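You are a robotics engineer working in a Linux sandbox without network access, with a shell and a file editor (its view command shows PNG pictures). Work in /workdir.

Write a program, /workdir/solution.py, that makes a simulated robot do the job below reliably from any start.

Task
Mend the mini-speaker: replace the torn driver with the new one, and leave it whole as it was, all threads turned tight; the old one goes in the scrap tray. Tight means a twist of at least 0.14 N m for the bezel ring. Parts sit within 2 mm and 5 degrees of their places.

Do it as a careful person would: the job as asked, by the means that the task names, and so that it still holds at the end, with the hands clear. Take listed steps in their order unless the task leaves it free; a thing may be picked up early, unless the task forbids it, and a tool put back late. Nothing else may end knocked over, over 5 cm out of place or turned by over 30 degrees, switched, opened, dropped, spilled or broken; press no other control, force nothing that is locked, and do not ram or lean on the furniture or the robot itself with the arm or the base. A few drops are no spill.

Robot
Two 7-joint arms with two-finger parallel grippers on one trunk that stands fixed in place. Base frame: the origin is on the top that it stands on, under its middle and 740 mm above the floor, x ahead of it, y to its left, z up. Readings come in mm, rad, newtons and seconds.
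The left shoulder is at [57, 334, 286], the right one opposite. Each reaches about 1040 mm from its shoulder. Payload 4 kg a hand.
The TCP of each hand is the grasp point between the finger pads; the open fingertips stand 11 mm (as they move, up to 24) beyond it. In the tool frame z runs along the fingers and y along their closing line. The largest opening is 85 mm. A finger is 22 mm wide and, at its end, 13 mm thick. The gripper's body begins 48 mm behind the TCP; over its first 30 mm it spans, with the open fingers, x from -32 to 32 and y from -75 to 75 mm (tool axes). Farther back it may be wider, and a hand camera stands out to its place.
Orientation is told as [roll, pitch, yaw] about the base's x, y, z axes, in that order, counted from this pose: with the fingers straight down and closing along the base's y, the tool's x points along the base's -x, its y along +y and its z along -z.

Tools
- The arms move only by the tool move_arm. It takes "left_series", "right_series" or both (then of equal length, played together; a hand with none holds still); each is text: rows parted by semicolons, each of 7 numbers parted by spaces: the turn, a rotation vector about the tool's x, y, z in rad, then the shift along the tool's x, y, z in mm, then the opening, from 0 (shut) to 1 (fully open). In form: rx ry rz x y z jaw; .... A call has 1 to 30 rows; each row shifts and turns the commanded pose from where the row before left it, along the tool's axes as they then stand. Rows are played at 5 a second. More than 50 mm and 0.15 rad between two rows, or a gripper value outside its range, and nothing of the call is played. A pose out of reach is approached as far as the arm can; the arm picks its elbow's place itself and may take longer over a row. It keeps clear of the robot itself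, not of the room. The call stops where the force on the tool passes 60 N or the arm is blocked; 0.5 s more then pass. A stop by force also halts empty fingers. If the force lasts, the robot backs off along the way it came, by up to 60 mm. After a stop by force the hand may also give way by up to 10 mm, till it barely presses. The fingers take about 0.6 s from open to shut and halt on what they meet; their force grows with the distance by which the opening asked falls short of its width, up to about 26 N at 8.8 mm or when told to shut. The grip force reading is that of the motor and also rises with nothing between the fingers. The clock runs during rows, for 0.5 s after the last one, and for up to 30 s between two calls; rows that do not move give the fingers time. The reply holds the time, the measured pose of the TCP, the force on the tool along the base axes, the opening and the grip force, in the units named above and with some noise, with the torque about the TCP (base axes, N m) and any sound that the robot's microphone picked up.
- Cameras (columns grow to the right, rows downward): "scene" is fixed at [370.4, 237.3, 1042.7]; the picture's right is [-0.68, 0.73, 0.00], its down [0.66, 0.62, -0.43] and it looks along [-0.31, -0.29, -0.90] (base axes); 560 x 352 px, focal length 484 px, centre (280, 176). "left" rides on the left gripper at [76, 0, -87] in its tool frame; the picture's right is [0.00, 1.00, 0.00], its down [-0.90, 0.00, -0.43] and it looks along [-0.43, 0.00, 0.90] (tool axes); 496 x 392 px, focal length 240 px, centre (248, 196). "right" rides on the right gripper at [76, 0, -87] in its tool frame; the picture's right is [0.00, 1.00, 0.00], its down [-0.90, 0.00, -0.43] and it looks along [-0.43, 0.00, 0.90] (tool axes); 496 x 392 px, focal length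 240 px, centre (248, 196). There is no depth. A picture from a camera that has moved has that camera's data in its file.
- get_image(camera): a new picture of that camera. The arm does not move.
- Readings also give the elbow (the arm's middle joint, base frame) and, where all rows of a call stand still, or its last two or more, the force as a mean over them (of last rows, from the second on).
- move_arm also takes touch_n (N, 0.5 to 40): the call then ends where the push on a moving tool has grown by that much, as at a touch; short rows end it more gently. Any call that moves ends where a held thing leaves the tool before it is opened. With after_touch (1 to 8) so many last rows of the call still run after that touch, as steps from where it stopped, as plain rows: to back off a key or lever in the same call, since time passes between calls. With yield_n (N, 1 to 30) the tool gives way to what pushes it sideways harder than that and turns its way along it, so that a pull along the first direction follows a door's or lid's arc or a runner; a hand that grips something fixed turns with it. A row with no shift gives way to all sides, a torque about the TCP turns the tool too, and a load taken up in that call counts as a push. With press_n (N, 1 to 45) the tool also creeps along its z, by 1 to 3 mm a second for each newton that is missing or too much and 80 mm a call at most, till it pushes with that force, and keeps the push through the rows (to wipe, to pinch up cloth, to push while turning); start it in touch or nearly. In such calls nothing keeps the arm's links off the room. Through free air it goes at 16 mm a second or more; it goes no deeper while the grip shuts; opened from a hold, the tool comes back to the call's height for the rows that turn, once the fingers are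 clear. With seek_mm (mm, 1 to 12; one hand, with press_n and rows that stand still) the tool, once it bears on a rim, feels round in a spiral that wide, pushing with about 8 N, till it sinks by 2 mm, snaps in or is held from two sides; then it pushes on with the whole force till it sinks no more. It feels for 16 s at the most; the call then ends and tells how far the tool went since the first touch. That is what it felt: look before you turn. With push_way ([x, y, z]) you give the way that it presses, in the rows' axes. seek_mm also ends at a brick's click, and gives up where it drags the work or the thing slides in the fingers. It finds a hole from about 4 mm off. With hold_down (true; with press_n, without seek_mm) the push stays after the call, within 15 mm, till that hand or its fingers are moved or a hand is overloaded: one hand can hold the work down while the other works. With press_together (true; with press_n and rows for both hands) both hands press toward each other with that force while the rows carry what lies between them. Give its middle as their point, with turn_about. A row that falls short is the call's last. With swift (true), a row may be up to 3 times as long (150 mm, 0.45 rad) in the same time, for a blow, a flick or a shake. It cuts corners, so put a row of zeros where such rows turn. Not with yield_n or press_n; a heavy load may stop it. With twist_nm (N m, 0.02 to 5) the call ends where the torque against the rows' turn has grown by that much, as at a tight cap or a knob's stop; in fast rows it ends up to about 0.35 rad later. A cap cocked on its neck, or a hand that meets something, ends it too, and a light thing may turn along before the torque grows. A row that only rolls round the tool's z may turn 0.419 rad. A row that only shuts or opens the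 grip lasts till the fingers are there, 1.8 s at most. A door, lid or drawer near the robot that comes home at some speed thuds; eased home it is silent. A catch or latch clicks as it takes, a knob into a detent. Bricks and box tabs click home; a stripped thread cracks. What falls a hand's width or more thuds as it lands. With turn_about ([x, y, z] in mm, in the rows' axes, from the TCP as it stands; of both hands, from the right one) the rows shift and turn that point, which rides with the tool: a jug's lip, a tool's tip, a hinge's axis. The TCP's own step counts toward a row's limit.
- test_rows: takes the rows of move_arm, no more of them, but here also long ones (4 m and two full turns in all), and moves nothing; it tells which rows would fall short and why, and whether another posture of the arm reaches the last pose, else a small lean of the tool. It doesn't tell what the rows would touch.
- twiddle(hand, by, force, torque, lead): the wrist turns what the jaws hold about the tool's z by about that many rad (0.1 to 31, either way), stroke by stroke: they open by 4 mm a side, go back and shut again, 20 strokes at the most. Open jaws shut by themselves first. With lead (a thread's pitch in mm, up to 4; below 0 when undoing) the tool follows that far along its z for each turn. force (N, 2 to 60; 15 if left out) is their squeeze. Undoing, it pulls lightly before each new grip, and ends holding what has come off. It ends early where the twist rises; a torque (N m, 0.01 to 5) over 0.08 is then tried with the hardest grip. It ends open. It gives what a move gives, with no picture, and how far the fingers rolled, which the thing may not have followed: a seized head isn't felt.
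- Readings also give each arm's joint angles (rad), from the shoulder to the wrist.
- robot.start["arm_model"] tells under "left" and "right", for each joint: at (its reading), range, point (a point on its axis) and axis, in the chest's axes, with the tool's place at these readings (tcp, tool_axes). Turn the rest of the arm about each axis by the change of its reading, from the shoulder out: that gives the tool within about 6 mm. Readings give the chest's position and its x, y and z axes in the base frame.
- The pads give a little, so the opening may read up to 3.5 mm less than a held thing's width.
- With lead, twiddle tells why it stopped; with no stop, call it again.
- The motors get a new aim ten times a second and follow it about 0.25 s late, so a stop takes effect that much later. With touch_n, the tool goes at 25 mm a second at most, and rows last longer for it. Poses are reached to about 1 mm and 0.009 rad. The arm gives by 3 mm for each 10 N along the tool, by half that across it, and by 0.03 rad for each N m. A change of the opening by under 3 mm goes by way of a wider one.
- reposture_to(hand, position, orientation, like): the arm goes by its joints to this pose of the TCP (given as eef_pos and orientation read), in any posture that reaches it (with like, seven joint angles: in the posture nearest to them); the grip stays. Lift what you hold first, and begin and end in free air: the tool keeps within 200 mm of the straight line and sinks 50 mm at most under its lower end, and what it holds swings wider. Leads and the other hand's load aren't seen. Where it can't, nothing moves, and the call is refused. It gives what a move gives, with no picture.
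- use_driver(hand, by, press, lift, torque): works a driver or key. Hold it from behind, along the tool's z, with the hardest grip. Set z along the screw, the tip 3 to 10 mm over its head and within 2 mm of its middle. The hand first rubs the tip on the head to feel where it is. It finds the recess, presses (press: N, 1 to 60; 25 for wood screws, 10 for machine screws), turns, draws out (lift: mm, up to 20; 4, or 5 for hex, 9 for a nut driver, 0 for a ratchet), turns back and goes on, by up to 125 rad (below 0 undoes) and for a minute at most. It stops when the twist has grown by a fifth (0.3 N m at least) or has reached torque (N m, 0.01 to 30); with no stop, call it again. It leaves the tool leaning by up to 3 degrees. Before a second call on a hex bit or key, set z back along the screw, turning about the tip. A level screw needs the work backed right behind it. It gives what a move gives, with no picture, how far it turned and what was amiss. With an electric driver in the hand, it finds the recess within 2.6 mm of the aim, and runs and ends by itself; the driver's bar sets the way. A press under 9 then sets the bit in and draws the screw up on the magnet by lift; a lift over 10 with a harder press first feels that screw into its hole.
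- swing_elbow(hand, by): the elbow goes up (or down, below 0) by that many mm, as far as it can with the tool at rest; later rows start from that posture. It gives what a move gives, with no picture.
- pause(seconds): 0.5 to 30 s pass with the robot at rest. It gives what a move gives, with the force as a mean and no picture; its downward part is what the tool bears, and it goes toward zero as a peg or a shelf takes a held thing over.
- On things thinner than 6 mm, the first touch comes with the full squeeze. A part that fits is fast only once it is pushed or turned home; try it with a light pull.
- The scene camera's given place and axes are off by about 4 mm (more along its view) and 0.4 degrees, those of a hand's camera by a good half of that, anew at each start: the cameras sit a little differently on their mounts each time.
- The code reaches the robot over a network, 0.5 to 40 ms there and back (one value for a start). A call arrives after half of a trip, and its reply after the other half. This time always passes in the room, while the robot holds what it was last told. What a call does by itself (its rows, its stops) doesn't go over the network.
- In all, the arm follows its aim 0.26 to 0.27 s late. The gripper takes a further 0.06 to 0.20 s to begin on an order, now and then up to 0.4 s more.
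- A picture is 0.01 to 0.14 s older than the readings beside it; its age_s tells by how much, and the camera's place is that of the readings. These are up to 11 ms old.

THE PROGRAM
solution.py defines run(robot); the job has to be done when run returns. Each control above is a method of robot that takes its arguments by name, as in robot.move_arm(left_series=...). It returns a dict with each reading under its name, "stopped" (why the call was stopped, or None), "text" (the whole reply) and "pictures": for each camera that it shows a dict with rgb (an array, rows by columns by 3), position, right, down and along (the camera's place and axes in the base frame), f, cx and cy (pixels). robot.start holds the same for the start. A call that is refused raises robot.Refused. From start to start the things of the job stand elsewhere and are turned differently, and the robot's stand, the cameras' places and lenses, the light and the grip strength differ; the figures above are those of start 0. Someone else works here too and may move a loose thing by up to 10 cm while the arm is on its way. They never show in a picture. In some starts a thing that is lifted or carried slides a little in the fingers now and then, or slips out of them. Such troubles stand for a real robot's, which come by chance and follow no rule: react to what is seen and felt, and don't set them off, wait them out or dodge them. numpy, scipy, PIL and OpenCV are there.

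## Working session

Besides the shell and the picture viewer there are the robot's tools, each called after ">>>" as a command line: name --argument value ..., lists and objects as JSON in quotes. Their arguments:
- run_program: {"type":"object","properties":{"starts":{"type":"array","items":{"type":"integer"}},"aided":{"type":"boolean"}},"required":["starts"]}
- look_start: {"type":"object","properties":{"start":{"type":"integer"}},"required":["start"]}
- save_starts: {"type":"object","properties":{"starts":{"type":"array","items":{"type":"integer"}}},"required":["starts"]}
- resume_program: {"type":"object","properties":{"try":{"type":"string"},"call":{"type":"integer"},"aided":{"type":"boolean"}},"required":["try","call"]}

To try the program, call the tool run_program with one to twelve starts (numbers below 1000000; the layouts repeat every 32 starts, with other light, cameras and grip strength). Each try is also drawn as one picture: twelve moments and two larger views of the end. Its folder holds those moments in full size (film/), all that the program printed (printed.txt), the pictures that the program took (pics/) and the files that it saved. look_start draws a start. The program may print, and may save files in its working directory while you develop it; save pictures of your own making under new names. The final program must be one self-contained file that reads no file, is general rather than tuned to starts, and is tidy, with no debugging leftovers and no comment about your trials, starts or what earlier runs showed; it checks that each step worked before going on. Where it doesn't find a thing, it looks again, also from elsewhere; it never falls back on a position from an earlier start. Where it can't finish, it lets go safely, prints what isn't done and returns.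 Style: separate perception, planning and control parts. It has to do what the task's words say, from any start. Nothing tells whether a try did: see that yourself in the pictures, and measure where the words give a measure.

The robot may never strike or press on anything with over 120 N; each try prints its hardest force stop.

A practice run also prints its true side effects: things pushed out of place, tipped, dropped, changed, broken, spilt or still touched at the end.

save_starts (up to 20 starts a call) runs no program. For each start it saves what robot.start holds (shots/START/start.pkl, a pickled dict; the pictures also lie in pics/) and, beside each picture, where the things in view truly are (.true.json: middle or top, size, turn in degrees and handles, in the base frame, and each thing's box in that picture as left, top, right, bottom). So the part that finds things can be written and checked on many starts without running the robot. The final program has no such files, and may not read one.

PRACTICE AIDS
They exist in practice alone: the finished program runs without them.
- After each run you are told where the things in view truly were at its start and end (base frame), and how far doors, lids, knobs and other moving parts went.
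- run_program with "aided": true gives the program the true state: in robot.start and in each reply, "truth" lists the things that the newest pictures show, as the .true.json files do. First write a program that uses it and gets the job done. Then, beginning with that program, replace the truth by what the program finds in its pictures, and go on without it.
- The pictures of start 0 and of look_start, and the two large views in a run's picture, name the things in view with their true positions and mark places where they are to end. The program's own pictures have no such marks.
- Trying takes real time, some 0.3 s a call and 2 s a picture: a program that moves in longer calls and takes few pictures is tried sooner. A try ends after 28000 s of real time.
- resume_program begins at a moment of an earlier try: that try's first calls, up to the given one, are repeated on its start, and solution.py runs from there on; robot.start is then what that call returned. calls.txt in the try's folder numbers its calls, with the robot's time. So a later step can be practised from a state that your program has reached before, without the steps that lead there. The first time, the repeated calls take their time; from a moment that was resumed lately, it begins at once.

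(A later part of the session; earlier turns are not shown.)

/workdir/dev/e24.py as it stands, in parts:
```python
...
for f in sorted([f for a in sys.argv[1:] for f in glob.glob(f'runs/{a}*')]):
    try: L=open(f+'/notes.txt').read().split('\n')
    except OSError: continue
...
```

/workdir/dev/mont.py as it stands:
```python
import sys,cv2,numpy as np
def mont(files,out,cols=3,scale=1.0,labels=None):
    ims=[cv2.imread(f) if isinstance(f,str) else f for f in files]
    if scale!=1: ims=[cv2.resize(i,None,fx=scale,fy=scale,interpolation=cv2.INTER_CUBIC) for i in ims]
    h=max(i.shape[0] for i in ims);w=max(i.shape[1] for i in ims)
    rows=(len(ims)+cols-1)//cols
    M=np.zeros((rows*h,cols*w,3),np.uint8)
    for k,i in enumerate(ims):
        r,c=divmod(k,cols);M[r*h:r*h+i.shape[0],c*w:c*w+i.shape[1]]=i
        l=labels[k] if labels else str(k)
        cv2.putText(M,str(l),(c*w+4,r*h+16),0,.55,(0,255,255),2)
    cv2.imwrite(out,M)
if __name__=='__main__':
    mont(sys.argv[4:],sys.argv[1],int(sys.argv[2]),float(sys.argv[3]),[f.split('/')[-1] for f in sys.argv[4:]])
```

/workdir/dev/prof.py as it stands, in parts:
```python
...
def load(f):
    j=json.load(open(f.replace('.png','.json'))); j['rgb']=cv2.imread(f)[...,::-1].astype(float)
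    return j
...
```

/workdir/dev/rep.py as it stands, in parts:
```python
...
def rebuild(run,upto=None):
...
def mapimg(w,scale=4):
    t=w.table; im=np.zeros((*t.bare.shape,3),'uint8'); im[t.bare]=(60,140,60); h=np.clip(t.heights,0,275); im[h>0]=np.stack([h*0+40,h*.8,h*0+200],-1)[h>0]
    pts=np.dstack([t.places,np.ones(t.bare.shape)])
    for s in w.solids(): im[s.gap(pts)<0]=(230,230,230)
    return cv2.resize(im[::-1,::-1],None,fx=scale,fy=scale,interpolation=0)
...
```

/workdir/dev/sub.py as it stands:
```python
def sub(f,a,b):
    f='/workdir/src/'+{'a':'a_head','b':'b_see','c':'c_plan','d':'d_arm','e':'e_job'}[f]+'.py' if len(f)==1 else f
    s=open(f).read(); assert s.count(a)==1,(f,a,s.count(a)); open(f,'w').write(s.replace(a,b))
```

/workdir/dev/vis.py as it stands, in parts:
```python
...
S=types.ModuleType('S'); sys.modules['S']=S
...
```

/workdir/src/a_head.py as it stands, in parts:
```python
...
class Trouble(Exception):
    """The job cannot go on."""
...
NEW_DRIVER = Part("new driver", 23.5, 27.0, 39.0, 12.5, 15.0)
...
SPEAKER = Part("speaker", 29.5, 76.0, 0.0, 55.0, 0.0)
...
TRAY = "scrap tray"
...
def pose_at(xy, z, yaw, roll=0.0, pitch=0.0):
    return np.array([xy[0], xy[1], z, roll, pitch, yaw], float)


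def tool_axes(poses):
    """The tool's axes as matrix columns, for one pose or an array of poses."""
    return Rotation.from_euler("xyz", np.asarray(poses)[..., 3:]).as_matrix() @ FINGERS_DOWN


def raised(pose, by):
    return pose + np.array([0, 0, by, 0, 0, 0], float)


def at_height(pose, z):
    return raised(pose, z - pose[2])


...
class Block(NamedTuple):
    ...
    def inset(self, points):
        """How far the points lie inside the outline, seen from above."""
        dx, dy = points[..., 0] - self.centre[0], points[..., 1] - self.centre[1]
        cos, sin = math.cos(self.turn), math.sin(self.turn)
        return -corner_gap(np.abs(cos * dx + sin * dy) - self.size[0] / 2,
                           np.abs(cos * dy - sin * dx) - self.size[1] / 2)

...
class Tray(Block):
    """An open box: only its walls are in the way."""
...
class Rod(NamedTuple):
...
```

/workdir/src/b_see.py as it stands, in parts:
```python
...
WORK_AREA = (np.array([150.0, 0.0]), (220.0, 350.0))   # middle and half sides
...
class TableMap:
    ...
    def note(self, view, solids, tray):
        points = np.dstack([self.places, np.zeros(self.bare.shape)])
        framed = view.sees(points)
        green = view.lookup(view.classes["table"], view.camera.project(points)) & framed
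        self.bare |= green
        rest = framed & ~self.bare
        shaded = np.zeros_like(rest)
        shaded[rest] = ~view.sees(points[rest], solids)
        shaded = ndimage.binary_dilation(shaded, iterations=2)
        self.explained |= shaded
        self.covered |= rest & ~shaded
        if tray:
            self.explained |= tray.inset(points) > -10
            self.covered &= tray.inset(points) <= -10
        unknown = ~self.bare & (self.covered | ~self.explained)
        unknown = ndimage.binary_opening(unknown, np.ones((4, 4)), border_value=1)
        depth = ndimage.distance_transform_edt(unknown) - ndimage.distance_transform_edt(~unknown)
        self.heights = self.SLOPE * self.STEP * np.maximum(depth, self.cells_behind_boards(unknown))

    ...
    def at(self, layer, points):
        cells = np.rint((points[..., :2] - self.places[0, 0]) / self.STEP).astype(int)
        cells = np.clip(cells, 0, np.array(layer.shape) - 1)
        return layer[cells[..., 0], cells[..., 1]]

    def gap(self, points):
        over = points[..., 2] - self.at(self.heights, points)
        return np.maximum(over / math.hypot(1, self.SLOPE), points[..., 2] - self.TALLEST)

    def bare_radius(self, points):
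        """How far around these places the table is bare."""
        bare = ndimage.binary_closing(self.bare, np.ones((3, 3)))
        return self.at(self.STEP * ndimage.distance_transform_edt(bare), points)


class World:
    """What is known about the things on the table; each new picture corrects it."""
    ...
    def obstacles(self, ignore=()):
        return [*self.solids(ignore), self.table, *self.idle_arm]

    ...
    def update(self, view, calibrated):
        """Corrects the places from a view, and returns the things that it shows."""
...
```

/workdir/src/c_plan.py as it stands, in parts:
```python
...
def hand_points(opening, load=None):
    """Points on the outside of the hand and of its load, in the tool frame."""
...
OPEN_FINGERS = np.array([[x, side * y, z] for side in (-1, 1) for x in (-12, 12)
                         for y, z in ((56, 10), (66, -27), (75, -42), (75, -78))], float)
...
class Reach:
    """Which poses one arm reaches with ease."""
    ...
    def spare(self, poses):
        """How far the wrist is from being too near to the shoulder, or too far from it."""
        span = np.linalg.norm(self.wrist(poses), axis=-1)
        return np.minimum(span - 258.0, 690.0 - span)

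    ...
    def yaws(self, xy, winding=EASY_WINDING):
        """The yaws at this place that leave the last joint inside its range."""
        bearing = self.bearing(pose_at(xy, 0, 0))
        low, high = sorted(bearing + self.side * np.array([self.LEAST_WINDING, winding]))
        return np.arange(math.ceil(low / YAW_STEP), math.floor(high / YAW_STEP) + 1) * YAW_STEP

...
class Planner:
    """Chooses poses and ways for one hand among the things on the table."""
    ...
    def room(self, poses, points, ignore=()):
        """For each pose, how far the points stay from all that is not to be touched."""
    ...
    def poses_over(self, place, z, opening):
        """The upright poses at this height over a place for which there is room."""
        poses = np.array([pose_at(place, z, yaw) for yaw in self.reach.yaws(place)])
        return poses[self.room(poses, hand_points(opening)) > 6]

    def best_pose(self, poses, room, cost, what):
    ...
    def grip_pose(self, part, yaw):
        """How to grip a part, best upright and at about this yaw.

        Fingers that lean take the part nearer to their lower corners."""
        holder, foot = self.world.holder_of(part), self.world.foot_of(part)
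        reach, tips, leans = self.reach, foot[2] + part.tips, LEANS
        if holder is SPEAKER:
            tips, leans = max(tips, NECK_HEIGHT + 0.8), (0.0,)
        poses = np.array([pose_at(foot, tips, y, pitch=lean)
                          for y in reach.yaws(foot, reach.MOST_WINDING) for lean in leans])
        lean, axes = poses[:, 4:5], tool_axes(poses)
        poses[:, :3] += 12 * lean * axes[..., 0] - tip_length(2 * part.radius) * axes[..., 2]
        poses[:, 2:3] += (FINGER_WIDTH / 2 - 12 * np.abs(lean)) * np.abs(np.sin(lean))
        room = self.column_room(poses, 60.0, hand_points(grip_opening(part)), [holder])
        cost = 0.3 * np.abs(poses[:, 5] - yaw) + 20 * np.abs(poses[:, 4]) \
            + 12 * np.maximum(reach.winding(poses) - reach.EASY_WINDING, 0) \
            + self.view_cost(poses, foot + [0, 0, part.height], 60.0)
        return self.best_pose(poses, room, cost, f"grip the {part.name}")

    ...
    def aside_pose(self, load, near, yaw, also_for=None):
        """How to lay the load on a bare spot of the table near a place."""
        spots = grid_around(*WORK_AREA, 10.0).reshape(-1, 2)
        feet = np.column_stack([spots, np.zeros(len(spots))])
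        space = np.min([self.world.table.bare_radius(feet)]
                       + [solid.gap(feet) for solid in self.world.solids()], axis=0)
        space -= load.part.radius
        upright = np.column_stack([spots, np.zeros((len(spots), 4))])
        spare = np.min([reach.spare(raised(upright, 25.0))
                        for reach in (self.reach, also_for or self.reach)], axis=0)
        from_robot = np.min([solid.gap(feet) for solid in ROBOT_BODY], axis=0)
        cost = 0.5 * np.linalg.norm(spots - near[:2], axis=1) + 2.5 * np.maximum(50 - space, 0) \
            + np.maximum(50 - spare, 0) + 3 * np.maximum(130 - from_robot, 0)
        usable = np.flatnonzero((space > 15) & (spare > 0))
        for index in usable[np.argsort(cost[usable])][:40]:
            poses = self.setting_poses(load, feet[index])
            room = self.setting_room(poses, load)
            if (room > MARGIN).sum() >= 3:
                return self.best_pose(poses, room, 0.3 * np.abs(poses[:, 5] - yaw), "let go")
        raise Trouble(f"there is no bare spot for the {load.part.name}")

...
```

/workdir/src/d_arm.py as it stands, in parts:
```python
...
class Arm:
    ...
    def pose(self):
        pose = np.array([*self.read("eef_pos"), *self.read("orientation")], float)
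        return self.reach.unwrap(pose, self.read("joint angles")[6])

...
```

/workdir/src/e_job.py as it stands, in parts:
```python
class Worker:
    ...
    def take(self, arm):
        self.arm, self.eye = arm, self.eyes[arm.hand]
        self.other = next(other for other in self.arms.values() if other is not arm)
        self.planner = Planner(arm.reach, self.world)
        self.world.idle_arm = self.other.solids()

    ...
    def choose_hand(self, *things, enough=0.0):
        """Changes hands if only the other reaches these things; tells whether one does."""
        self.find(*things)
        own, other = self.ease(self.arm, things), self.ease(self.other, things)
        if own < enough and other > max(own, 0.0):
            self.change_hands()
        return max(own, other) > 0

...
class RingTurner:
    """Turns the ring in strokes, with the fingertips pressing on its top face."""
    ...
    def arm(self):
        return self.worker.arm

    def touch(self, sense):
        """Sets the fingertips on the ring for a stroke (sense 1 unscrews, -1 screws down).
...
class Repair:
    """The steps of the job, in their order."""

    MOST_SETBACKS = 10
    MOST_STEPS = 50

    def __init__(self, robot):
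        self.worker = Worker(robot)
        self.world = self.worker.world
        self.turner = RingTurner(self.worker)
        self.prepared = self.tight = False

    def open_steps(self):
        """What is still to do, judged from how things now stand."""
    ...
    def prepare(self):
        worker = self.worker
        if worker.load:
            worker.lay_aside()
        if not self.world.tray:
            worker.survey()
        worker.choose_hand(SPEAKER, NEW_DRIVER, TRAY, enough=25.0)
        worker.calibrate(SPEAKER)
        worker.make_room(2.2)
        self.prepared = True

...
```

```bash
cd /workdir; grep -H "slipped" runs/0[345]*/notes.txt | sed 's/notes.txt//; s/runs.//' | cut -c1-150; grep -H "TILT" runs/0[345]*/notes.txt | grep -v LOAD | sed 's/notes.txt//; s/runs.//' | grep -o -E "^[^:]*:|TILT[^T]*" | paste - - | sort | uniq -c | sort -rn | head -20
```

```text
037_start3/: 252.9 TROUBLE the new driver slipped from the fingers ['bring', 'seat', 'hover_over', 'go', 'check_grip']
042_start2/: 255.0 TROUBLE the torn driver slipped from the fingers ['work', '_hbring', 'bring', 'pick', 'check_grip']
042_start2/: 277.4 TROUBLE the torn driver slipped from the fingers ['bring', 'lay_in_tray', 'go', 'follow_route', 'check_grip']
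042_start20/: 292.6 TROUBLE the torn driver slipped from the fingers ['bring', 'lay_in_tray', 'go', 'follow_route', 'check_grip']
044_start64/: 302.5 TROUBLE the new driver slipped from the fingers ['seat', 'hover_over', 'go', 'follow_route', 'check_grip']
044_start70/: 374.6 TROUBLE the bezel ring slipped from the fingers ['seat', 'hover_over', 'go', 'follow_route', 'check_grip']
044_start78/: 453.7 TROUBLE the bezel ring slipped from the fingers ['seat', 'hover_over', 'go', 'follow_route', 'check_grip']
050_start116/: 235.0 TROUBLE the bezel ring slipped from the fingers ['lay_aside', 'set_down', 'go', 'follow_route', 'check_grip']
050_start116/: 264.6 TROUBLE the mesh cap slipped from the fingers ['work', 'bring', 'lay_aside', 'set_down', 'check_grip']
050_start116/: 392.8 TROUBLE the bezel ring slipped from the fingers ['seat', 'hover_over', 'go', 'follow_route', 'check_grip']
050_start91/: 366.7 TROUBLE the bezel ring slipped from the fingers ['seat', 'hover_over', 'go', 'follow_route', 'check_grip']
     54 042_start2/:	TILT torn driver [108.0, -133.0, 14.0] 180
     52 043_start20/:	TILT bezel ring [245.0, 265.0, 29.0] 90
     24 TILT torn driver [46.0, 68.0, 29.0] 91	038_start14/:
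     24 TILT mini-speaker body [68.0, 53.0, 29.0] 90 	TILT mesh cap [33.0, 76.0, 28.0] 91 
     24 TILT mesh cap [33.0, 76.0, 28.0] 91 	TILT bezel ring [39.0, 73.0, 29.0] 90 
     24 TILT bezel ring [39.0, 73.0, 29.0] 90 	TILT torn driver [46.0, 68.0, 29.0] 91
     24 038_start14/:	TILT mini-speaker body [68.0, 53.0, 29.0] 90 
     14 TILT new driver [74.0, -5.0, 29.0] 90 	TILT mesh cap [59.0, -4.0, 28.0] 90 
     14 TILT mini-speaker body [100.0, -7.0, 29.0] 90 	TILT new driver [74.0, -5.0, 29.0] 90 
     14 TILT mesh cap [59.0, -4.0, 28.0] 90 	TILT bezel ring [66.0, -5.0, 29.0] 90
     14 TILT bezel ring [66.0, -5.0, 29.0] 90	038_start4/:
     14 038_start4/:	TILT mini-speaker body [100.0, -7.0, 29.0] 90 
      8 TILT mini-speaker body [106.0, -6.0, 38.0] 64 	TILT new driver [83.0, -6.0, 49.0] 64 
      8 038_start4/:	TILT mini-speaker body [106.0, -6.0, 38.0] 64 
      7 TILT new driver [83.0, -6.0, 49.0] 64 	TILT mesh cap [69.0, -6.0, 55.0] 64 
      7 TILT mesh cap [69.0, -6.0, 55.0] 64 	TILT bezel ring [75.0, -6.0, 53.0] 64
      7 TILT bezel ring [75.0, -6.0, 53.0] 64	038_start4/:
      6 043_start20/:	TILT bezel ring [245.0, 264.0, 30.0] 90
      6 042_start8/:	TILT mesh cap [143.0, -33.0, 68.0] 16
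      4 042_start8/:	TILT mesh cap [143.0, -33.0, 68.0] 15
```

```bash
cd /workdir; head -50 dev/e16.py; echo ----; cat dev/lay.py | head -30; cat dev/vis.py | head -30; ls shots | wc -l; ls shots/5 shots/5/pics
```

```text
# collect close looks at loose parts -> cases.pkl ; evaluate
from vis import *
import os
P={p.name:p for p in (S.RING,S.CAP,S.NEW_DRIVER,S.TORN_DRIVER,S.SPEAKER)}
NM={'speaker':'mini-speaker body'}
ST={}
def view_of(run,l):
    n=int(run.split('start')[1])%32
    if n not in ST: ST[n]=pickle.load(open(f'/workdir/shots/{n}/start.pkl','rb'))
    eye=S.Eye(ST[n],l['hand']); eye.in_tool=S.Camera(*l['in_tool']); eye.error=l['error']
    return eye.view(l['pic'],l['opening'],l['load'] and S.Load(P[l['load'][0]],*l['load'][1:]))
def looks(pats):
    for f in sorted(f for a in pats for f in glob.glob(f'/workdir/runs/{a}*/log.pkl')):
        try: L=pickle.load(open(f,'rb'))
        except Exception: continue
        for i,l in enumerate(L):
            if l['calibrated'] and 'in_tool' in l: yield f.split('/')[-2],i,l
def world_of(l):
    w=S.World(); w.stack=[P[k] for k in l['stack']]; w.places={P[k]:x for k,x in l['after'].items()}; return w
def truth(l,name):
    for t in l['truth']:
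        if t['name']==NM.get(name,name): return t
if __name__=='__main__':
    import collections
    E=collections.defaultdict(list)
    for run,i,l in looks(['03','04']):
        cam=np.array(l['pic']['position'])
        for k,x in l['after'].items():
            t=truth(l,k); b=l['before'].get(k)
            if x is None or t is None or t.get('tilt',0)>3 or (b is not None and np.array_equal(b,x)): continue
            d=np.linalg.norm(cam-x); off=np.hypot(*(l['pose'][:2]-x[:2]))
            if d<260 and off<40: E[k+('/open' if k=='speaker' and 'bezel ring' not in l['stack'] else '')].append((np.hypot(*(x[:2]-t['centre'][:2])),run.replace('_start','/'),i))
    for k,v in E.items():
        e=np.array([a[0] for a in v]); print(k,len(v),np.percentile(e,[50,90,99]),[(round(a,1),b,c) for a,b,c in sorted(v)[::-1][:7]])
----
import json,glob,pickle,numpy as np
def layout(s):
    T={}
    for f in glob.glob(f'shots/{s}/pics/*.true.json'):
        for t in json.load(open(f))['things']:
            T.setdefault(t['name'],t)
    return T
if __name__=='__main__':
    for s in range(32):
        T=layout(s); st=pickle.load(open(f'shots/{s}/start.pkl','rb'))
        g=lambda n:(T[n].get('centre') or T[n].get('top'))[:2]+[T[n]['yaw']] if n in T else None
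        f=lambda v:None if v is None else tuple(int(x) for x in v)
        print(s,'body',f(g('mini-speaker body') or g('bezel ring')),'new',f(g('new driver')),'tray',f(g('can scrap') or g('scrap tray')),'leaf',f(g('leaflet')),'L',f(st['left_eef_pos']),'R',f(st['right_eef_pos']))
import sys,json,cv2,numpy as np,pickle,time,importlib
sys.path.insert(0,'/workdir/dev'); sys.path.insert(0,'/workdir')
from mont import mont
import types
S=types.ModuleType('S'); sys.modules['S']=S
import glob
exec(compile(''.join(open(f).read() for f in sorted(glob.glob('/workdir/src/[a-e]_*.py'))),'src','exec'),S.__dict__)
S.note=lambda *a:None
np.set_printoptions(precision=2,suppress=True,linewidth=200)
def loadpic(f):
    j=json.load(open(f.replace('.png','.json'))); j['rgb']=cv2.imread(f)[...,::-1].copy(); return j
def draw(rgb,view,shape,foot,scale=3,half=66,turn=np.eye(3),solids=(),gamma=.7):
    im=cv2.resize((255*(rgb[...,::-1]/255.)**gamma).astype('uint8'),None,fx=scale,fy=scale,interpolation=cv2.INTER_CUBIC)
    im[cv2.resize(view.clear,None,fx=scale,fy=scale,interpolation=0)==0]//=np.array([1,2,2],'uint8')
    for rim in shape.rims:
        t=S.trace_rim(view,shape,rim,foot,1.5,solids)
        for p in view.camera.project(foot+t.offsets@turn.T): cv2.circle(im,tuple(((p+.5)*scale).astype(int)),1,(0,255,255),-1)
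        for p in t.pixels: cv2.circle(im,tuple(((p+.5)*scale).astype(int)),1,(0,0,255),-1)
    c=((view.camera.project(foot+turn@[0,0,shape.rims[0].height])+.5)*scale).astype(int); h=half*scale
    im=cv2.copyMakeBorder(im,h,h,h,h,0); c=np.clip(c,0,[496*scale,392*scale])
    return im[c[1]:c[1]+2*h,c[0]:c[0]+2*h]
32
shots/5:
pics
start.pkl

shots/5/pics:
000_left.json
000_left.png
000_left.true.json
000_right.json
000_right.png
000_right.true.json
000_scene.json
000_scene.png
000_scene.true.json
```

```bash
cd /workdir; python3 dev/lay.py
```

```text
0 body (116, 34, 92) new (38, 110, -72) tray (30, -160, 90) leaf None L (519, 313, 266) R (371, -56, 341)
1 body (108, -10, 31) new (7, 211, 72) tray (30, -160, 90) leaf None L (429, 165, 299) R (492, -230, 313)
2 body (152, -214, -71) new (54, -155, -167) tray (120, 110, -90) leaf (422, -28, -71) L (372, -51, 282) R (423, -462, 360)
3 body (127, -137, -114) new (214, -43, 87) tray (120, 110, -90) leaf (445, 13, -106) L (459, -2, 361) R (363, -525, 315)
4 body (145, -67, 76) new (88, 56, 126) tray (18, -133, 94) leaf None L (458, -44, 361) R (399, -560, 320)
5 body (101, -96, -124) new (110, -213, -146) tray (120, 110, -90) leaf (422, -56, -88) L (453, -77, 318) R (391, -543, 344)
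6 body (109, 17, -72) new (116, -184, 8) tray (70, 160, -90) leaf (297, -112, -83) L (509, 317, 266) R (448, -102, 325)
7 body (133, -14, -141) new (185, -131, 139) tray (71, -194, -102) leaf (393, -51, -107) L (542, -33, 284) R (421, -464, 286)
8 body (149, -36, -46) new (130, -205, 173) tray (120, 110, -90) leaf (418, -31, -87) L (459, 13, 361) R (374, -266, 355)
9 body (95, -63, -97) new (131, -156, -70) tray (70, 160, -90) leaf (357, 58, -96) L (458, -28, 361) R (385, -479, 300)
10 body (29, -160, -88) new (38, -84, 87) tray (120, 160, -90) leaf (344, -1, -75) L (459, -19, 361) R (385, -494, 301)
11 body (120, -103, -146) new (28, -183, 76) tray (120, 110, -90) leaf (404, -137, -96) L (540, -53, 320) R (433, -526, 273)
12 body (88, -94, -96) new (70, -200, -98) tray (120, 110, -90) leaf (329, -54, -77) L (459, -2, 361) R (456, -549, 350)
13 body (55, -143, -21) new (147, -126, 128) tray (165, 10, 107) leaf (354, -32, -91) L (543, -18, 294) R (370, -496, 345)
14 body (52, 196, -96) new (83, 99, 75) tray (210, 35, 56) leaf (446, 68, -92) L (425, 543, 263) R (371, 61, 296)
15 body (21, -133, -55) new (207, -151, 166) tray (120, 110, -90) leaf (376, -189, -91) L (452, -82, 323) R (369, -500, 358)
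16 body (91, -180, -43) new (203, -154, 168) tray (120, 110, -90) leaf (403, -131, -89) L (372, -49, 342) R (259, -379, 336)
17 body (14, -137, -117) new (210, -251, -60) tray (138, -104, 0) leaf (415, 0, -91) L (459, -24, 361) R (402, -480, 360)
18 body (91, -70, -94) new (42, -217, -85) tray (120, 160, -90) leaf (400, 6, -90) L (459, -4, 361) R (342, -492, 304)
19 body (12, -126, -77) new (248, -244, 71) tray (120, 110, -90) leaf (373, 39, -73) L (458, -31, 361) R (427, -532, 361)
20 body (6, 189, -78) new (222, -86, 116) tray (182, 121, -38) leaf (453, 134, -80) L (425, 494, 280) R (371, 61, 288)
21 body (205, -164, -49) new (21, -218, 81) tray (120, 110, -90) leaf (428, -89, -107) L (451, -88, 311) R (380, -451, 337)
22 body (100, 11, 13) new (82, 175, 26) tray (30, -160, 90) leaf None L (479, 256, 265) R (368, -74, 349)
23 body (113, -10, -87) new None tray (162, 137, 116) leaf (413, 214, -83) L (409, 209, 288) R (417, -192, 311)
24 body (33, 123, 89) new (114, 133, 84) tray (30, -160, 90) leaf None L (364, 509, 361) R (373, 44, 357)
25 body (86, 85, 57) new (11, 210, -167) tray (30, -160, 90) leaf None L (435, 451, 321) R (375, 22, 355)
26 body (35, -138, -45) new (108, -46, -49) tray (70, 160, -90) leaf (359, -95, -93) L (458, -34, 361) R (419, -466, 272)
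27 body (72, -96, -129) new (155, -85, 83) tray (120, 110, -90) leaf (350, -96, -86) L (373, -46, 277) R (454, -533, 254)
28 body (127, -28, -131) new (30, -98, 147) tray (70, 160, -90) leaf (387, 56, -106) L (447, 107, 321) R (455, -296, 304)
29 body (91, -92, -37) new (43, -234, -118) tray (70, 160, -90) leaf (346, -131, -107) L (458, -35, 361) R (403, -479, 297)
30 body (120, -150, -152) new (115, 9, 109) tray (120, 160, -90) leaf (413, 24, -82) L (459, 0, 361) R (331, -491, 266)
31 body (94, -169, -72) new (183, -157, -165) tray (120, 110, -90) leaf (390, 51, -96) L (543, -1, 292) R (420, -536, 251)
```

```bash
cd /workdir/dev; cat > e26.py <<'EOF'
# random layouts: does the planner find poses and ways for every step?
from rep import *
import copy,os,collections
seed=int(sys.argv[1]); N=int(sys.argv[2]); rng=np.random.default_rng(seed)
runs=['049_start111','049_start112','049_start114','049_start116','049_start118','049_start119','049_start120','049_start122','050_start102','048_start46','048_start110','048_start93']
if not os.path.exists('maps.pkl'):
    M=[]
    for r in runs:
        w,pl,L,st,v=rebuild(r,9); t=w.table
        M.append((r,t.bare,t.covered,t.explained,t.heights,tuple(w.tray),{k:st[k] for k in('arm_model','chest position')}))
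    pickle.dump(M,open('maps.pkl','wb'))
M=pickle.load(open('maps.pkl','rb'))
def sample(w,part,others,gap):
    while True:
        p=np.array([rng.uniform(-10,250),rng.uniform(-255,255),0.])
        if min(s.gap(p) for s in w.solids())-part.radius<gap: continue
        if min(s.gap(p) for s in S.ROBOT_BODY)-part.radius<gap+5: continue
        if w.table.bare_radius(p)<part.radius+5 or w.table.gap(p+[0,0,1.])<part.radius: continue
        return p
res=collections.Counter()
for it in range(N):
    r,bare,cov,ex,h,tray,st=M[rng.integers(len(M))]
    w=S.World(); t=w.table; t.bare,t.covered,t.explained,t.heights=bare|(ex&(t.places[...,0]>-30)&(h<=0)),cov,ex,h
    w.tray=S.Tray(*tray)
    if rng.random()<.5:
        while True:
            tr=S.Tray(np.array([rng.uniform(20,210),rng.uniform(-195,160)]),S.TRAY_SIZE,rng.uniform(0,3.14),28.)
            pts=np.dstack([t.places,0*t.places[...,0]]); ins=pts[tr.inset(pts)>0]
            if min(s.gap(ins).min() for s in S.ROBOT_BODY)>15 and t.at(t.bare,ins).mean()>.98: break
        w.tray=tr
    w.places[S.SPEAKER]=sample(w,S.SPEAKER,[],15); w.places[S.NEW_DRIVER]=sample(w,S.NEW_DRIVER,[],15)
    desc='%s sp %s new %s tray %s %.1f'%(r,w.places[S.SPEAKER][:2].round(),w.places[S.NEW_DRIVER][:2].round(),w.tray.centre.round(),w.tray.turn)
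    # a kinematic stand-in for the arm
    class A:
        def __init__(s,hand):
            s.hand=hand; s.reach=S.Reach(st,hand); s.opening=s.jaw=85.; side=s.reach.side; s.pose=S.pose_at((420,300*side),420,side*1.57); s.is_tangled=s.elbow_sticks_out=False; s.push=0
        def solids(s): return [S.Rod(s.reach.shoulder,s.reach.shoulder+[50,0,417],65.),S.Rod(s.pose[:3]+[0,0,80],s.pose[:3]+[0,0,310],95.)]
        def read(s,n): return [0,0,600]
        def travel(s,g,*a): s.pose=np.array(g)
        def move(s,g,*a,**k): s.pose=np.array(g)
        def home_in(s,g): s.pose=np.array(g)
        def feel_down(s,line,lowest,step=3): s.pose=S.at_height(line,max(lowest,line[2])); return lowest<line[2]
        def ease_up(s,line,rise): s.pose=S.at_height(line,s.pose[2]+rise)
        def set_jaw(s,o):
            s.jaw=o; s.opening=o if o else s.opening-16
        def weight(s): return 0.
    class W(S.Worker):
        def __init__(s):
            s.arms={h:A(h) for h in('left','right')}; s.eyes={h:types.SimpleNamespace(calibrated=True,error=0) for h in s.arms}; s.world=w; s.load=s.view=None; s.take(s.arms[rng.choice(['left','right'])]); s.arm.pose=S.pose_at((250,0),315,.3*s.arm.reach.side,pitch=.5)
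        def look(s): return {*w.places,S.TRAY}
        def recover(s): raise S.Trouble('setback')
    def check_seat(view,part): w.misfits.pop(part,None)
    w.check_seat=check_seat
    rp=S.Repair.__new__(S.Repair); rp.worker=W(); rp.world=w; rp.turner=tn=S.RingTurner(rp.worker); rp.prepared=rp.tight=False
    rooms=[]
    tn.gauge=lambda:None
    def uns(): tn.depth=12.; rooms.append(tn.touch(1)); rp.worker.arm.pose[2]+=12; tn.depth=0
    def scr(): rooms.append(tn.touch(-1)); rp.worker.arm.pose[2]+=12
    tn.unscrew,tn.screw_tight=uns,scr
    t0=time.process_time()
    try:
        for k in range(30):
            if not rp.open_steps(): break
            name,step=rp.open_steps()[0]; step()
        else: raise S.Trouble('no headway')
        out='ok' if min(rooms)>1 else 'tight room %s'%np.round(rooms,1)
    except S.Trouble as e: out='FAIL %s: %s'%(name,e)
    res[out.split(':')[-1][:30] if 'FAIL' in out else out[:5]]+=1
    if out!='ok': print(it,desc,'|',out,rp.worker.arm.hand,flush=True)
print(res)
EOF
time python3 e26.py 0 6
```

```text
Counter({'ok': 6})
real	1m12.309s
user	1m11.041s
sys	0m0.879s
```

```bash
cd /workdir/dev; export OMP_NUM_THREADS=1 OPENBLAS_NUM_THREADS=1; (timeout 560 python3 e26.py 1 200 > o1.txt 2>&1 &) ; timeout 560 python3 e26.py 2 200 > o2.txt 2>&1; sleep 2; cat o1.txt o2.txt
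```

```text
5 048_start93 sp [ 143. -243.] new [ 162. -130.] tray [112. 123.] 1.3 | FAIL find the parts: the hand has no room to grip the speaker left
8 049_start118 sp [ 91. 149.] new [ 149. -238.] tray [  32. -158.] 1.6 | FAIL find the parts: the hand has no room to grip the speaker left
10 049_start119 sp [107. 233.] new [238. 151.] tray [  53. -127.] 1.7 | FAIL find the parts: the hand has no room to grip the speaker right
11 049_start118 sp [ 148. -238.] new [102.  94.] tray [  32. -158.] 1.6 | FAIL find the parts: the hand has no room to grip the speaker left
15 050_start102 sp [195. 212.] new [   7. -170.] tray [ 72. 159.] 1.6 | FAIL lay the bezel ring aside: there is no bare spot for the bezel ring right
17 049_start120 sp [159.  43.] new [ 156. -231.] tray [  27. -157.] 1.6 | FAIL scrap the torn driver: the hand has no room to reach into the tray left
24 049_start111 sp [  83. -211.] new [ 86. -88.] tray [119. 110.] 1.6 | FAIL find the parts: the hand has no room to grip the speaker left
30 049_start116 sp [121. 219.] new [ 51. 115.] tray [ 114. -122.] 1.4 | FAIL find the parts: the hand has no room to grip the speaker right
38 050_start102 sp [  86. -127.] new [203. 221.] tray [ 72. 159.] 1.6 | FAIL find the parts: the hand has no room to grip the speaker right
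40 050_start102 sp [217. 188.] new [110.  96.] tray [  94. -135.] 0.2 | FAIL lay the mesh cap aside: there is no bare spot for the mesh cap right
59 049_start118 sp [ 105. -223.] new [ 87. 186.] tray [  68. -114.] 3.1 | FAIL unscrew the bezel ring: the hand has no room to grip the speaker left
63 050_start102 sp [205. 231.] new [206. 117.] tray [ 80. 154.] 1.2 | FAIL lay the bezel ring aside: there is no bare spot for the bezel ring right
72 049_start119 sp [  -4. -235.] new [  5. 209.] tray [162. 135.] 2.0 | FAIL find the parts: the hand has no room to grip the speaker left
79 049_start118 sp [111. 232.] new [126. -72.] tray [  78. -182.] 3.0 | FAIL find the parts: the hand has no room to grip the speaker right
96 050_start102 sp [184. 175.] new [147. 112.] tray [  57. -172.] 1.4 | FAIL lay the mesh cap aside: there is no bare spot for the mesh cap right
9 050_start102 sp [  41. -221.] new [206. 236.] tray [114. 129.] 2.3 | FAIL find the parts: the hand has no room to grip the speaker left
22 049_start120 sp [ 54. 212.] new [ 70. 121.] tray [ 131. -123.] 1.7 | FAIL find the parts: the hand has no room to grip the speaker right
30 050_start102 sp [  74. -108.] new [170. 241.] tray [ 72. 159.] 1.6 | FAIL fit the new driver: there is no bare spot for the new driver right
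34 048_start93 sp [223. 141.] new [241.  47.] tray [ 71. 153.] 1.6 | FAIL lay the mesh cap aside: there is no bare spot for the mesh cap right
36 049_start114 sp [ 123. -226.] new [  45. -124.] tray [121. 155.] 1.6 | FAIL find the parts: the hand has no room to grip the speaker left
39 049_start120 sp [ 143. -163.] new [ 43. 219.] tray [  27. -157.] 1.6 | FAIL scrap the torn driver: the hand has no room to reach into the tray left
41 049_start119 sp [ 19. 164.] new [233. 220.] tray [162. 135.] 2.0 | FAIL scrap the torn driver: the hand has no room to reach into the tray right
49 049_start122 sp [ 164. -172.] new [ 90. 159.] tray [152.  66.] 1.9 | FAIL find the parts: the hand has no room to grip the speaker right
69 049_start112 sp [  27. -226.] new [ 90. 117.] tray [195.  13.] 0.6 | FAIL find the parts: the hand has no room to grip the speaker left
70 049_start116 sp [207. 224.] new [122. 139.] tray [173.  32.] 3.1 | FAIL fit the mesh cap: there is no free way for the hand right
75 049_start118 sp [ 75. 213.] new [148. 141.] tray [  32. -158.] 1.6 | FAIL find the parts: the hand has no room to grip the speaker right
80 049_start119 sp [ 69. 209.] new [ 112. -197.] tray [  22. -146.] 1.2 | FAIL find the parts: the hand has no room to grip the speaker right
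89 049_start114 sp [ 196. -185.] new [ 14. 221.] tray [121. 155.] 1.6 | FAIL find the parts: the hand has no room to grip the speaker right
97 049_start111 sp [ 118. -225.] new [  44. -212.] tray [119. 110.] 1.6 | FAIL find the parts: the hand has no room to grip the speaker left
```

```bash
cd /workdir/dev; python3 - <<'EOF'
import pickle,numpy as np,cv2
from rep import *
M=pickle.load(open('maps.pkl','rb')); ims=[]
for r,bare,cov,ex,h,tray,st in M:
    w=S.World(); t=w.table; t.bare,t.covered,t.explained,t.heights=bare,cov,ex,h; w.tray=S.Tray(*tray); w.places={}
    im=mapimg(w,2); cv2.putText(im,r[4:],(5,15),0,.5,(255,255,255)); ims.append(im)
cv2.imwrite('m1.png',np.vstack([np.hstack(ims[i:i+4]) for i in (0,4,8)]))
EOF
```

```text
(no output)
```

View /workdir/dev/m1.png

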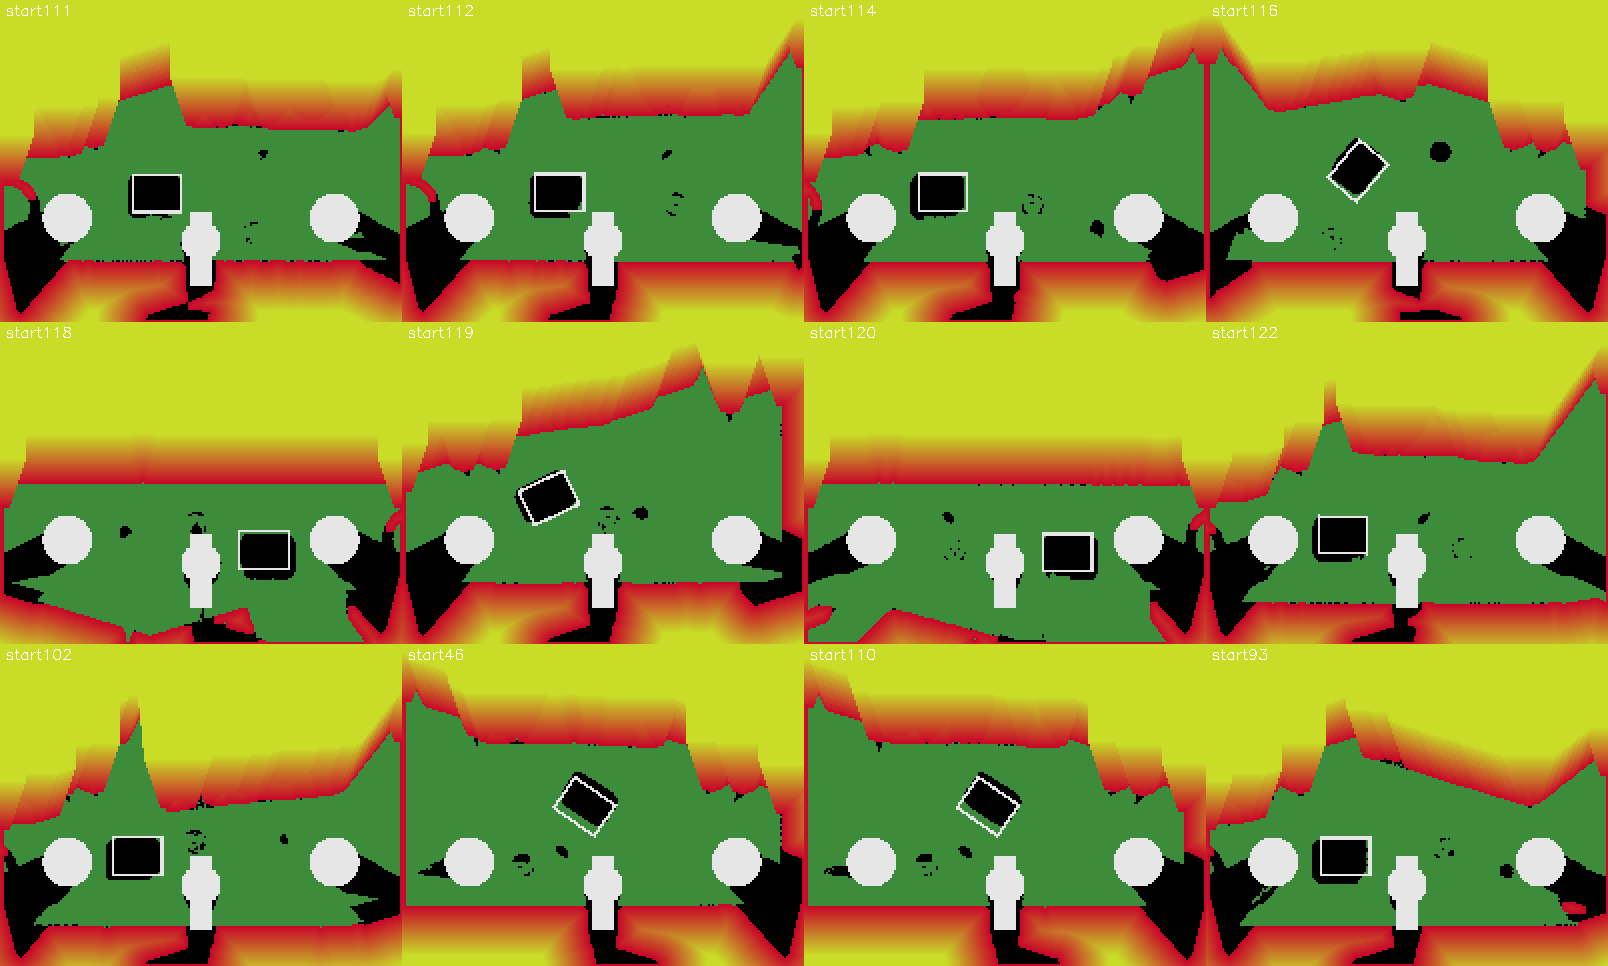

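```bash
cd /workdir/dev; python3 - <<'EOF'
s=open('e26.py').read()
s=s.replace("res=collections.Counter()","""res=collections.Counter()
ONLY=[int(a) for a in sys.argv[3:]]
_bp=S.Planner.best_pose; _cr=S.Planner.column_room; LAST={}
def cr(self,poses,rise,points,ignore=()):
    LAST.update(points=points,ignore=ignore,rise=rise); return _cr(self,poses,rise,points,ignore)
def bp(self,poses,room,cost,what):
    if room.max()<S.LEAST_MARGIN and ONLY:
        p=poses[room.argmax()]; print('   best',p,room.max(),'spare',self.reach.spare(p))
        for lift in (0,LAST['rise']):
            q=S.raised(p,lift); c=LAST['points']@S.tool_axes(q).T+q[:3]; f=S.OPEN_FINGERS@S.tool_axes(q).T+q[:3]
            print('     ',[(type(o).__name__,round(o.gap(c).min()),round(o.gap(f).min())) for o in self.world.obstacles(LAST['ignore']) if min(o.gap(c).min(),o.gap(f).min())<12])
    return _bp(self,poses,room,cost,what)
S.Planner.best_pose=bp; S.Planner.column_room=cr""")
s=s.replace("    # a kinematic stand-in","    first=rng.choice(['left','right'])\n    if ONLY and it not in ONLY: continue\n    # a kinematic stand-in").replace("s.arms[rng.choice(['left','right'])]","s.arms[first]")
open('e26.py','w').write(s)
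EOF
python3 e26.py 1 100 5 8 10 11 15 17 24 30 38 40 59 63 72 79 96
```

```text
   best [ 143.27 -242.51   74.2     0.      0.      4.01] -4.248434765434773 spare 100.24676409391839
      [('Cylinder', 0, 62), ('Rod', 7, 123)]
      [('Cylinder', 0, 62), ('Rod', -4, 87)]
5 048_start93 sp [ 143. -243.] new [ 162. -130.] tray [112. 123.] 1.3 | FAIL find the parts: the hand has no room to grip the speaker left
   best [ 90.82 148.74  74.2    0.     0.    -0.87] -34.9828688278547 spare -44.9828688278547
      []
      []
8 049_start118 sp [ 91. 149.] new [ 149. -238.] tray [  32. -158.] 1.6 | FAIL find the parts: the hand has no room to grip the speaker left
   best [107.27 233.22  74.2    0.     0.    -3.32] -15.303518190921857 spare 111.1657640410267
      [('Cylinder', -12, -5), ('Rod', -11, 80)]
      [('Cylinder', -12, -5), ('Rod', -15, 27)]
10 049_start119 sp [107. 233.] new [238. 151.] tray [  53. -127.] 1.7 | FAIL find the parts: the hand has no room to grip the speaker right
   best [ 147.69 -237.64   74.2     0.      0.      4.01] 1.2989067831991434 spare 102.28317220680515
      [('Cylinder', 6, 68)]
      [('Cylinder', 6, 68), ('Rod', 1, 91)]
11 049_start118 sp [ 148. -238.] new [102.  94.] tray [  32. -158.] 1.6 | FAIL find the parts: the hand has no room to grip the speaker left
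15 050_start102 sp [195. 212.] new [   7. -170.] tray [ 72. 159.] 1.6 | FAIL lay the bezel ring aside: there is no bare spot for the bezel ring right
   best [  26.47 -171.62   42.86    0.06    0.05   -0.7 ] -3.1486684920799917 spare 153.17134634081367
      [('Cylinder', -3, 35), ('Tray', 6, 1)]
      []
17 049_start120 sp [159.  43.] new [ 156. -231.] tray [  27. -157.] 1.6 | FAIL scrap the torn driver: the hand has no room to reach into the tray left
   best [  83.36 -210.53   74.2     0.      0.      3.67] -1.6112734231667218 spare 136.79266617781616
      [('Cylinder', 1, 13), ('Rod', 2, 88)]
      [('Cylinder', 1, 13), ('Rod', -2, 39)]
24 049_start111 sp [  83. -211.] new [ 86. -88.] tray [119. 110.] 1.6 | FAIL find the parts: the hand has no room to grip the speaker left
   best [121.04 219.42  74.2    0.     0.    -4.19] 1.3303940713440312 spare 125.61815393003576
      [('Cylinder', 6, 69)]
      [('Cylinder', 6, 69), ('Rod', 1, 90)]
30 049_start116 sp [121. 219.] new [ 51. 115.] tray [ 114. -122.] 1.4 | FAIL find the parts: the hand has no room to grip the speaker right
   best [  85.61 -126.65   74.2     0.      0.     -4.01] -16.22490941124056 spare -26.22490941124056
      []
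      []
38 050_start102 sp [  86. -127.] new [203. 221.] tray [ 72. 159.] 1.6 | FAIL find the parts: the hand has no room to grip the speaker right
40 050_start102 sp [217. 188.] new [110.  96.] tray [  94. -135.] 0.2 | FAIL lay the mesh cap aside: there is no bare spot for the mesh cap right
   best [ 105.45 -223.04   74.2     0.      0.      3.32] -6.335408344123465 spare 121.56003208050276
      [('Cylinder', -6, -1), ('Rod', -2, 80)]
      [('Cylinder', -6, -1), ('Rod', -6, 28)]
59 049_start118 sp [ 105. -223.] new [ 87. 186.] tray [  68. -114.] 3.1 | FAIL unscrew the bezel ring: the hand has no room to grip the speaker left
63 050_start102 sp [205. 231.] new [206. 117.] tray [ 80. 154.] 1.2 | FAIL lay the bezel ring aside: there is no bare spot for the bezel ring right
   best [  -4.42 -235.13   74.2     0.      0.     -0.17] -9.412118379004106 spare 107.50446219390165
      [('Cylinder', -9, 5), ('TableMap', 9, 49), ('Rod', -6, 85)]
      [('Cylinder', -9, 5), ('Rod', -9, 36)]
72 049_start119 sp [  -4. -235.] new [  5. 209.] tray [162. 135.] 2.0 | FAIL find the parts: the hand has no room to grip the speaker left
   best [110.95 232.45  74.2    0.     0.    -4.19] -13.11571876752948 spare 112.0396847285075
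      [('Cylinder', -11, 53), ('Rod', 0, 118)]
      [('Cylinder', -11, 53), ('Rod', -13, 80)]
79 049_start118 sp [111. 232.] new [126. -72.] tray [  78. -182.] 3.0 | FAIL find the parts: the hand has no room to grip the speaker right
96 050_start102 sp [184. 175.] new [147. 112.] tray [  57. -172.] 1.4 | FAIL lay the mesh cap aside: there is no bare spot for the mesh cap right
Counter({' the hand has no room to grip ': 10, ' there is no bare spot for the': 4, ' the hand has no room to reach': 1})
```

```bash
cd /workdir/dev; python3 - <<'EOF'
s=open('e26.py').read()
s=s.replace("(type(o).__name__,round(o.gap(c).min())","(type(o).__name__,getattr(o,'centre',''),round(o.gap(c).min())")
s=s.replace("'spare',self.reach.spare(p))","'spare',self.reach.spare(p),len(poses),{k.name:v for k,v in self.world.places.items()})")
open('e26.py','w').write(s)
EOF
python3 e26.py 1 100 17; python3 e26.py 2 100 39 41 70 49 89 30
```

```text
   best [  26.47 -171.62   42.86    0.06    0.05   -0.7 ] -3.1486684920799917 spare 153.17134634081367 250 {'speaker': array([158.7 ,  43.33,   0.  ]), 'new driver': array([ 156.4 , -231.27,    0.  ]), 'bezel ring': array([ 140., -140.,    0.]), 'mesh cap': array([  30., -160.,    0.])}
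      [('Cylinder', array([  30., -160.]), -3, 35), ('Tray', array([  26.67, -156.67]), 6, 1)]
      []
17 049_start120 sp [159.  43.] new [ 156. -231.] tray [  27. -157.] 1.6 | FAIL scrap the torn driver: the hand has no room to reach into the tray left
Counter({' the hand has no room to reach': 1})
30 050_start102 sp [  74. -108.] new [170. 241.] tray [ 72. 159.] 1.6 | FAIL fit the new driver: there is no bare spot for the new driver right
   best [  26.47 -171.62   42.86    0.06    0.05   -0.7 ] -3.1486684920799917 spare 153.17134634081367 250 {'speaker': array([ 143.23, -162.8 ,    0.  ]), 'new driver': array([ 43.22, 218.89,   0.  ]), 'bezel ring': array([140., -80.,   0.]), 'mesh cap': array([  30., -160.,    0.])}
      [('Cylinder', array([  30., -160.]), -3, 35), ('Tray', array([  26.67, -156.67]), 6, 1)]
      []
39 049_start120 sp [ 143. -163.] new [ 43. 219.] tray [  27. -157.] 1.6 | FAIL scrap the torn driver: the hand has no room to reach into the tray left
   best [163.75 152.78  44.39   0.16   0.02  -3.49] -1.2952587369008555 spare 137.7507222415495 250 {'speaker': array([ 19.1 , 164.06,   0.  ]), 'new driver': array([232.78, 220.22,   0.  ]), 'bezel ring': array([210., -10.,   0.]), 'mesh cap': array([160., 140.,   0.])}
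      [('Cylinder', array([160., 140.]), -1, 39), ('Tray', array([162.5, 135. ]), -1, -3)]
      []
41 049_start119 sp [ 19. 164.] new [233. 220.] tray [162. 135.] 2.0 | FAIL scrap the torn driver: the hand has no room to reach into the tray right
   best [ 163.93 -172.2    74.2     0.      0.     -4.71] -32.11418588719522 spare -42.11418588719522 31 {'speaker': array([ 163.93, -172.2 ,    0.  ]), 'new driver': array([ 90.32, 158.52,   0.  ])}
      []
      []
49 049_start122 sp [ 164. -172.] new [ 90. 159.] tray [152.  66.] 1.9 | FAIL find the parts: the hand has no room to grip the speaker right
70 049_start116 sp [207. 224.] new [122. 139.] tray [173.  32.] 3.1 | FAIL fit the mesh cap: there is no free way for the hand right
   best [ 196.07 -184.85   74.2     0.      0.     -4.89] -22.09375433660287 spare -32.09375433660287 31 {'speaker': array([ 196.07, -184.85,    0.  ]), 'new driver': array([ 13.79, 220.73,   0.  ])}
      []
      []
89 049_start114 sp [ 196. -185.] new [ 14. 221.] tray [121. 155.] 1.6 | FAIL find the parts: the hand has no room to grip the speaker right
Counter({' the hand has no room to reach': 2, ' the hand has no room to grip ': 2, ' there is no bare spot for the': 1, ' there is no free way for the ': 1})
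```

```bash
cd /workdir/dev && cat > ed53.py <<'EOF'
from sub import sub
sub('b','''        if tray:
            self.explained |= tray.inset(points) > -10
            self.covered &= tray.inset(points) <= -10
''','''        if tray:
            self.bare &= tray.inset(points) <= 0
            self.explained |= tray.inset(points) > -10
            self.covered &= tray.inset(points) <= -10
''')
sub('c','''        """The upright poses at this height over a place for which there is room."""
        poses = np.array([pose_at(place, z, yaw) for yaw in self.reach.yaws(place)])
        return poses[self.room(poses, hand_points(opening)) > 6]
''','''        """The upright poses with room at this height over a place, or else close beside it."""
        for share in (0.0, 0.1, 0.2, 0.3):
            xy = place[:2] + share * (WORK_AREA[0] - place[:2])
            poses = np.array([pose_at(xy, z, yaw) for yaw in self.reach.yaws(xy)])
            poses = poses[self.room(poses, hand_points(opening)) > 6]
            if len(poses) > 6:
                break
        return poses
''')
sub('c','''        if holder is SPEAKER:
            tips, leans''','''        if holder is not part:
            tips, leans''')
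sub('c','''        for index in usable[np.argsort(cost[usable])][:40]:''','''        for index in usable[np.argsort(cost[usable])]:''')
sub('e','''        worker.choose_hand(SPEAKER, NEW_DRIVER, TRAY, enough=25.0)
''','''        if not worker.choose_hand(SPEAKER, NEW_DRIVER, TRAY, enough=25.0):
            worker.choose_hand(SPEAKER, enough=25.0)
''')
sub('e','''    MOST_SETBACKS = 10
    MOST_STEPS = 50''','''    MOST_SETBACKS = 15
    MOST_STEPS = 60''')
sub('/workdir/dev/e26.py','''        w.tray=tr
''','''        w.tray=tr
    t.bare=t.bare&(w.tray.inset(t.places)<=0)
''')
EOF
python3 ed53.py; export OMP_NUM_THREADS=1 OPENBLAS_NUM_THREADS=1; (timeout 560 python3 e26.py 1 200 > o1.txt 2>&1 &) ; timeout 560 python3 e26.py 2 200 > o2.txt 2>&1; sleep 2; cat o1.txt o2.txt
```

```text
70 049_start116 sp [207. 224.] new [122. 139.] tray [173.  32.] 3.1 | FAIL fit the mesh cap: there is no free way for the hand right
```

```bash
cd /workdir/dev; python3 - <<'EOF'
s=open('e26.py').read()
s=s.replace("S.Planner.best_pose=bp;","""_rt=S.Planner.route
def rt(self,start,goal,points,ignore=()):
    try: return _rt(self,start,goal,points,ignore)
    except S.Setback:
        if ONLY:
            print('  route',start,goal,self.room([start,goal],points,ignore),self.reach.spare(np.array([start,goal])),{k.name:v for k,v in self.world.places.items()})
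            for q in (start,goal):
                c=points@S.tool_axes(q).T+q[:3]; print('     ',[(type(o).__name__,getattr(o,'centre',''),round(o.gap(c).min())) for o in self.world.obstacles(ignore) if o.gap(c).min()<25])
        raise
S.Planner.route=rt
S.Planner.best_pose=bp;""")
s=s.replace("    if out!='ok':","    if it%50==49: print(it,res,flush=True)\n    if out!='ok':")
open('e26.py','w').write(s)
EOF
python3 e26.py 2 100 70; export OMP_NUM_THREADS=1 OPENBLAS_NUM_THREADS=1; (timeout 540 python3 e26.py 3 200 > o1.txt 2>&1 &) ; timeout 540 python3 e26.py 4 200 > o2.txt 2>&1; sleep 2; cat o1.txt o2.txt
```

```text
  route [280.   260.    29.62   0.     0.    -2.27] [206.79 224.12 141.62   0.     0.    -2.27] [13.91 48.38] [56.29 91.11] {'speaker': array([206.79, 224.12,   0.  ]), 'bezel ring': array([280., 140.,   0.]), 'torn driver': array([172.58,  31.93,   4.  ])}
      [('Cylinder', array([206.79, 224.12]), 18), ('TableMap', '', 14)]
      []
70 049_start116 sp [207. 224.] new [122. 139.] tray [173.  32.] 3.1 | FAIL fit the mesh cap: there is no free way for the hand right
Counter({' there is no free way for the ': 1})
31 050_start102 sp [ -9. 148.] new [  10. -235.] tray [ 140. -102.] 0.2 | FAIL fit the new driver: there is no free way for the hand right
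45 050_start102 sp [110. -84.] new [218. 136.] tray [ 72. 159.] 1.6 | FAIL fit the new driver: the hand has no room to grip the new driver left
49 Counter({'ok': 48, ' there is no free way for the ': 1, ' the hand has no room to grip ': 1})
49 Counter({'ok': 50})
```

```bash
cd /workdir/dev; python3 e26.py 3 100 31 45
```

```text
  route [ -60.  -110.    39.8    0.     0.    -0.7] [ -8.97 147.56 127.8    0.     0.    -0.7 ] [11.51 40.  ] [  5.64 179.1 ] {'speaker': array([ -8.97, 147.56,   0.  ]), 'bezel ring': array([110., 150.,   0.]), 'mesh cap': array([210., 180.,   0.]), 'torn driver': array([ 139.56, -101.98,    5.88])}
      [('Block', array([-21.,   0.]), 12), ('TableMap', '', 18)]
      []
31 050_start102 sp [ -9. 148.] new [  10. -235.] tray [ 140. -102.] 0.2 | FAIL fit the new driver: there is no free way for the hand right
   best [216.36 136.61  35.35   0.    -0.17  -0.17] -23.810025227754977 spare -33.762650949869 210 {'speaker': array([110.24, -84.46,   0.  ]), 'new driver': array([217.93, 136.33,   0.  ]), 'bezel ring': array([ 150., -160.,    0.]), 'mesh cap': array([  40., -160.,    0.]), 'torn driver': array([ 72.5 , 158.75,   9.64])}
      [('TableMap', '', -24, -16)]
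      [('TableMap', '', 1, 9)]
45 050_start102 sp [110. -84.] new [218. 136.] tray [ 72. 159.] 1.6 | FAIL fit the new driver: the hand has no room to grip the new driver left
Counter({' there is no free way for the ': 1, ' the hand has no room to grip ': 1})
```

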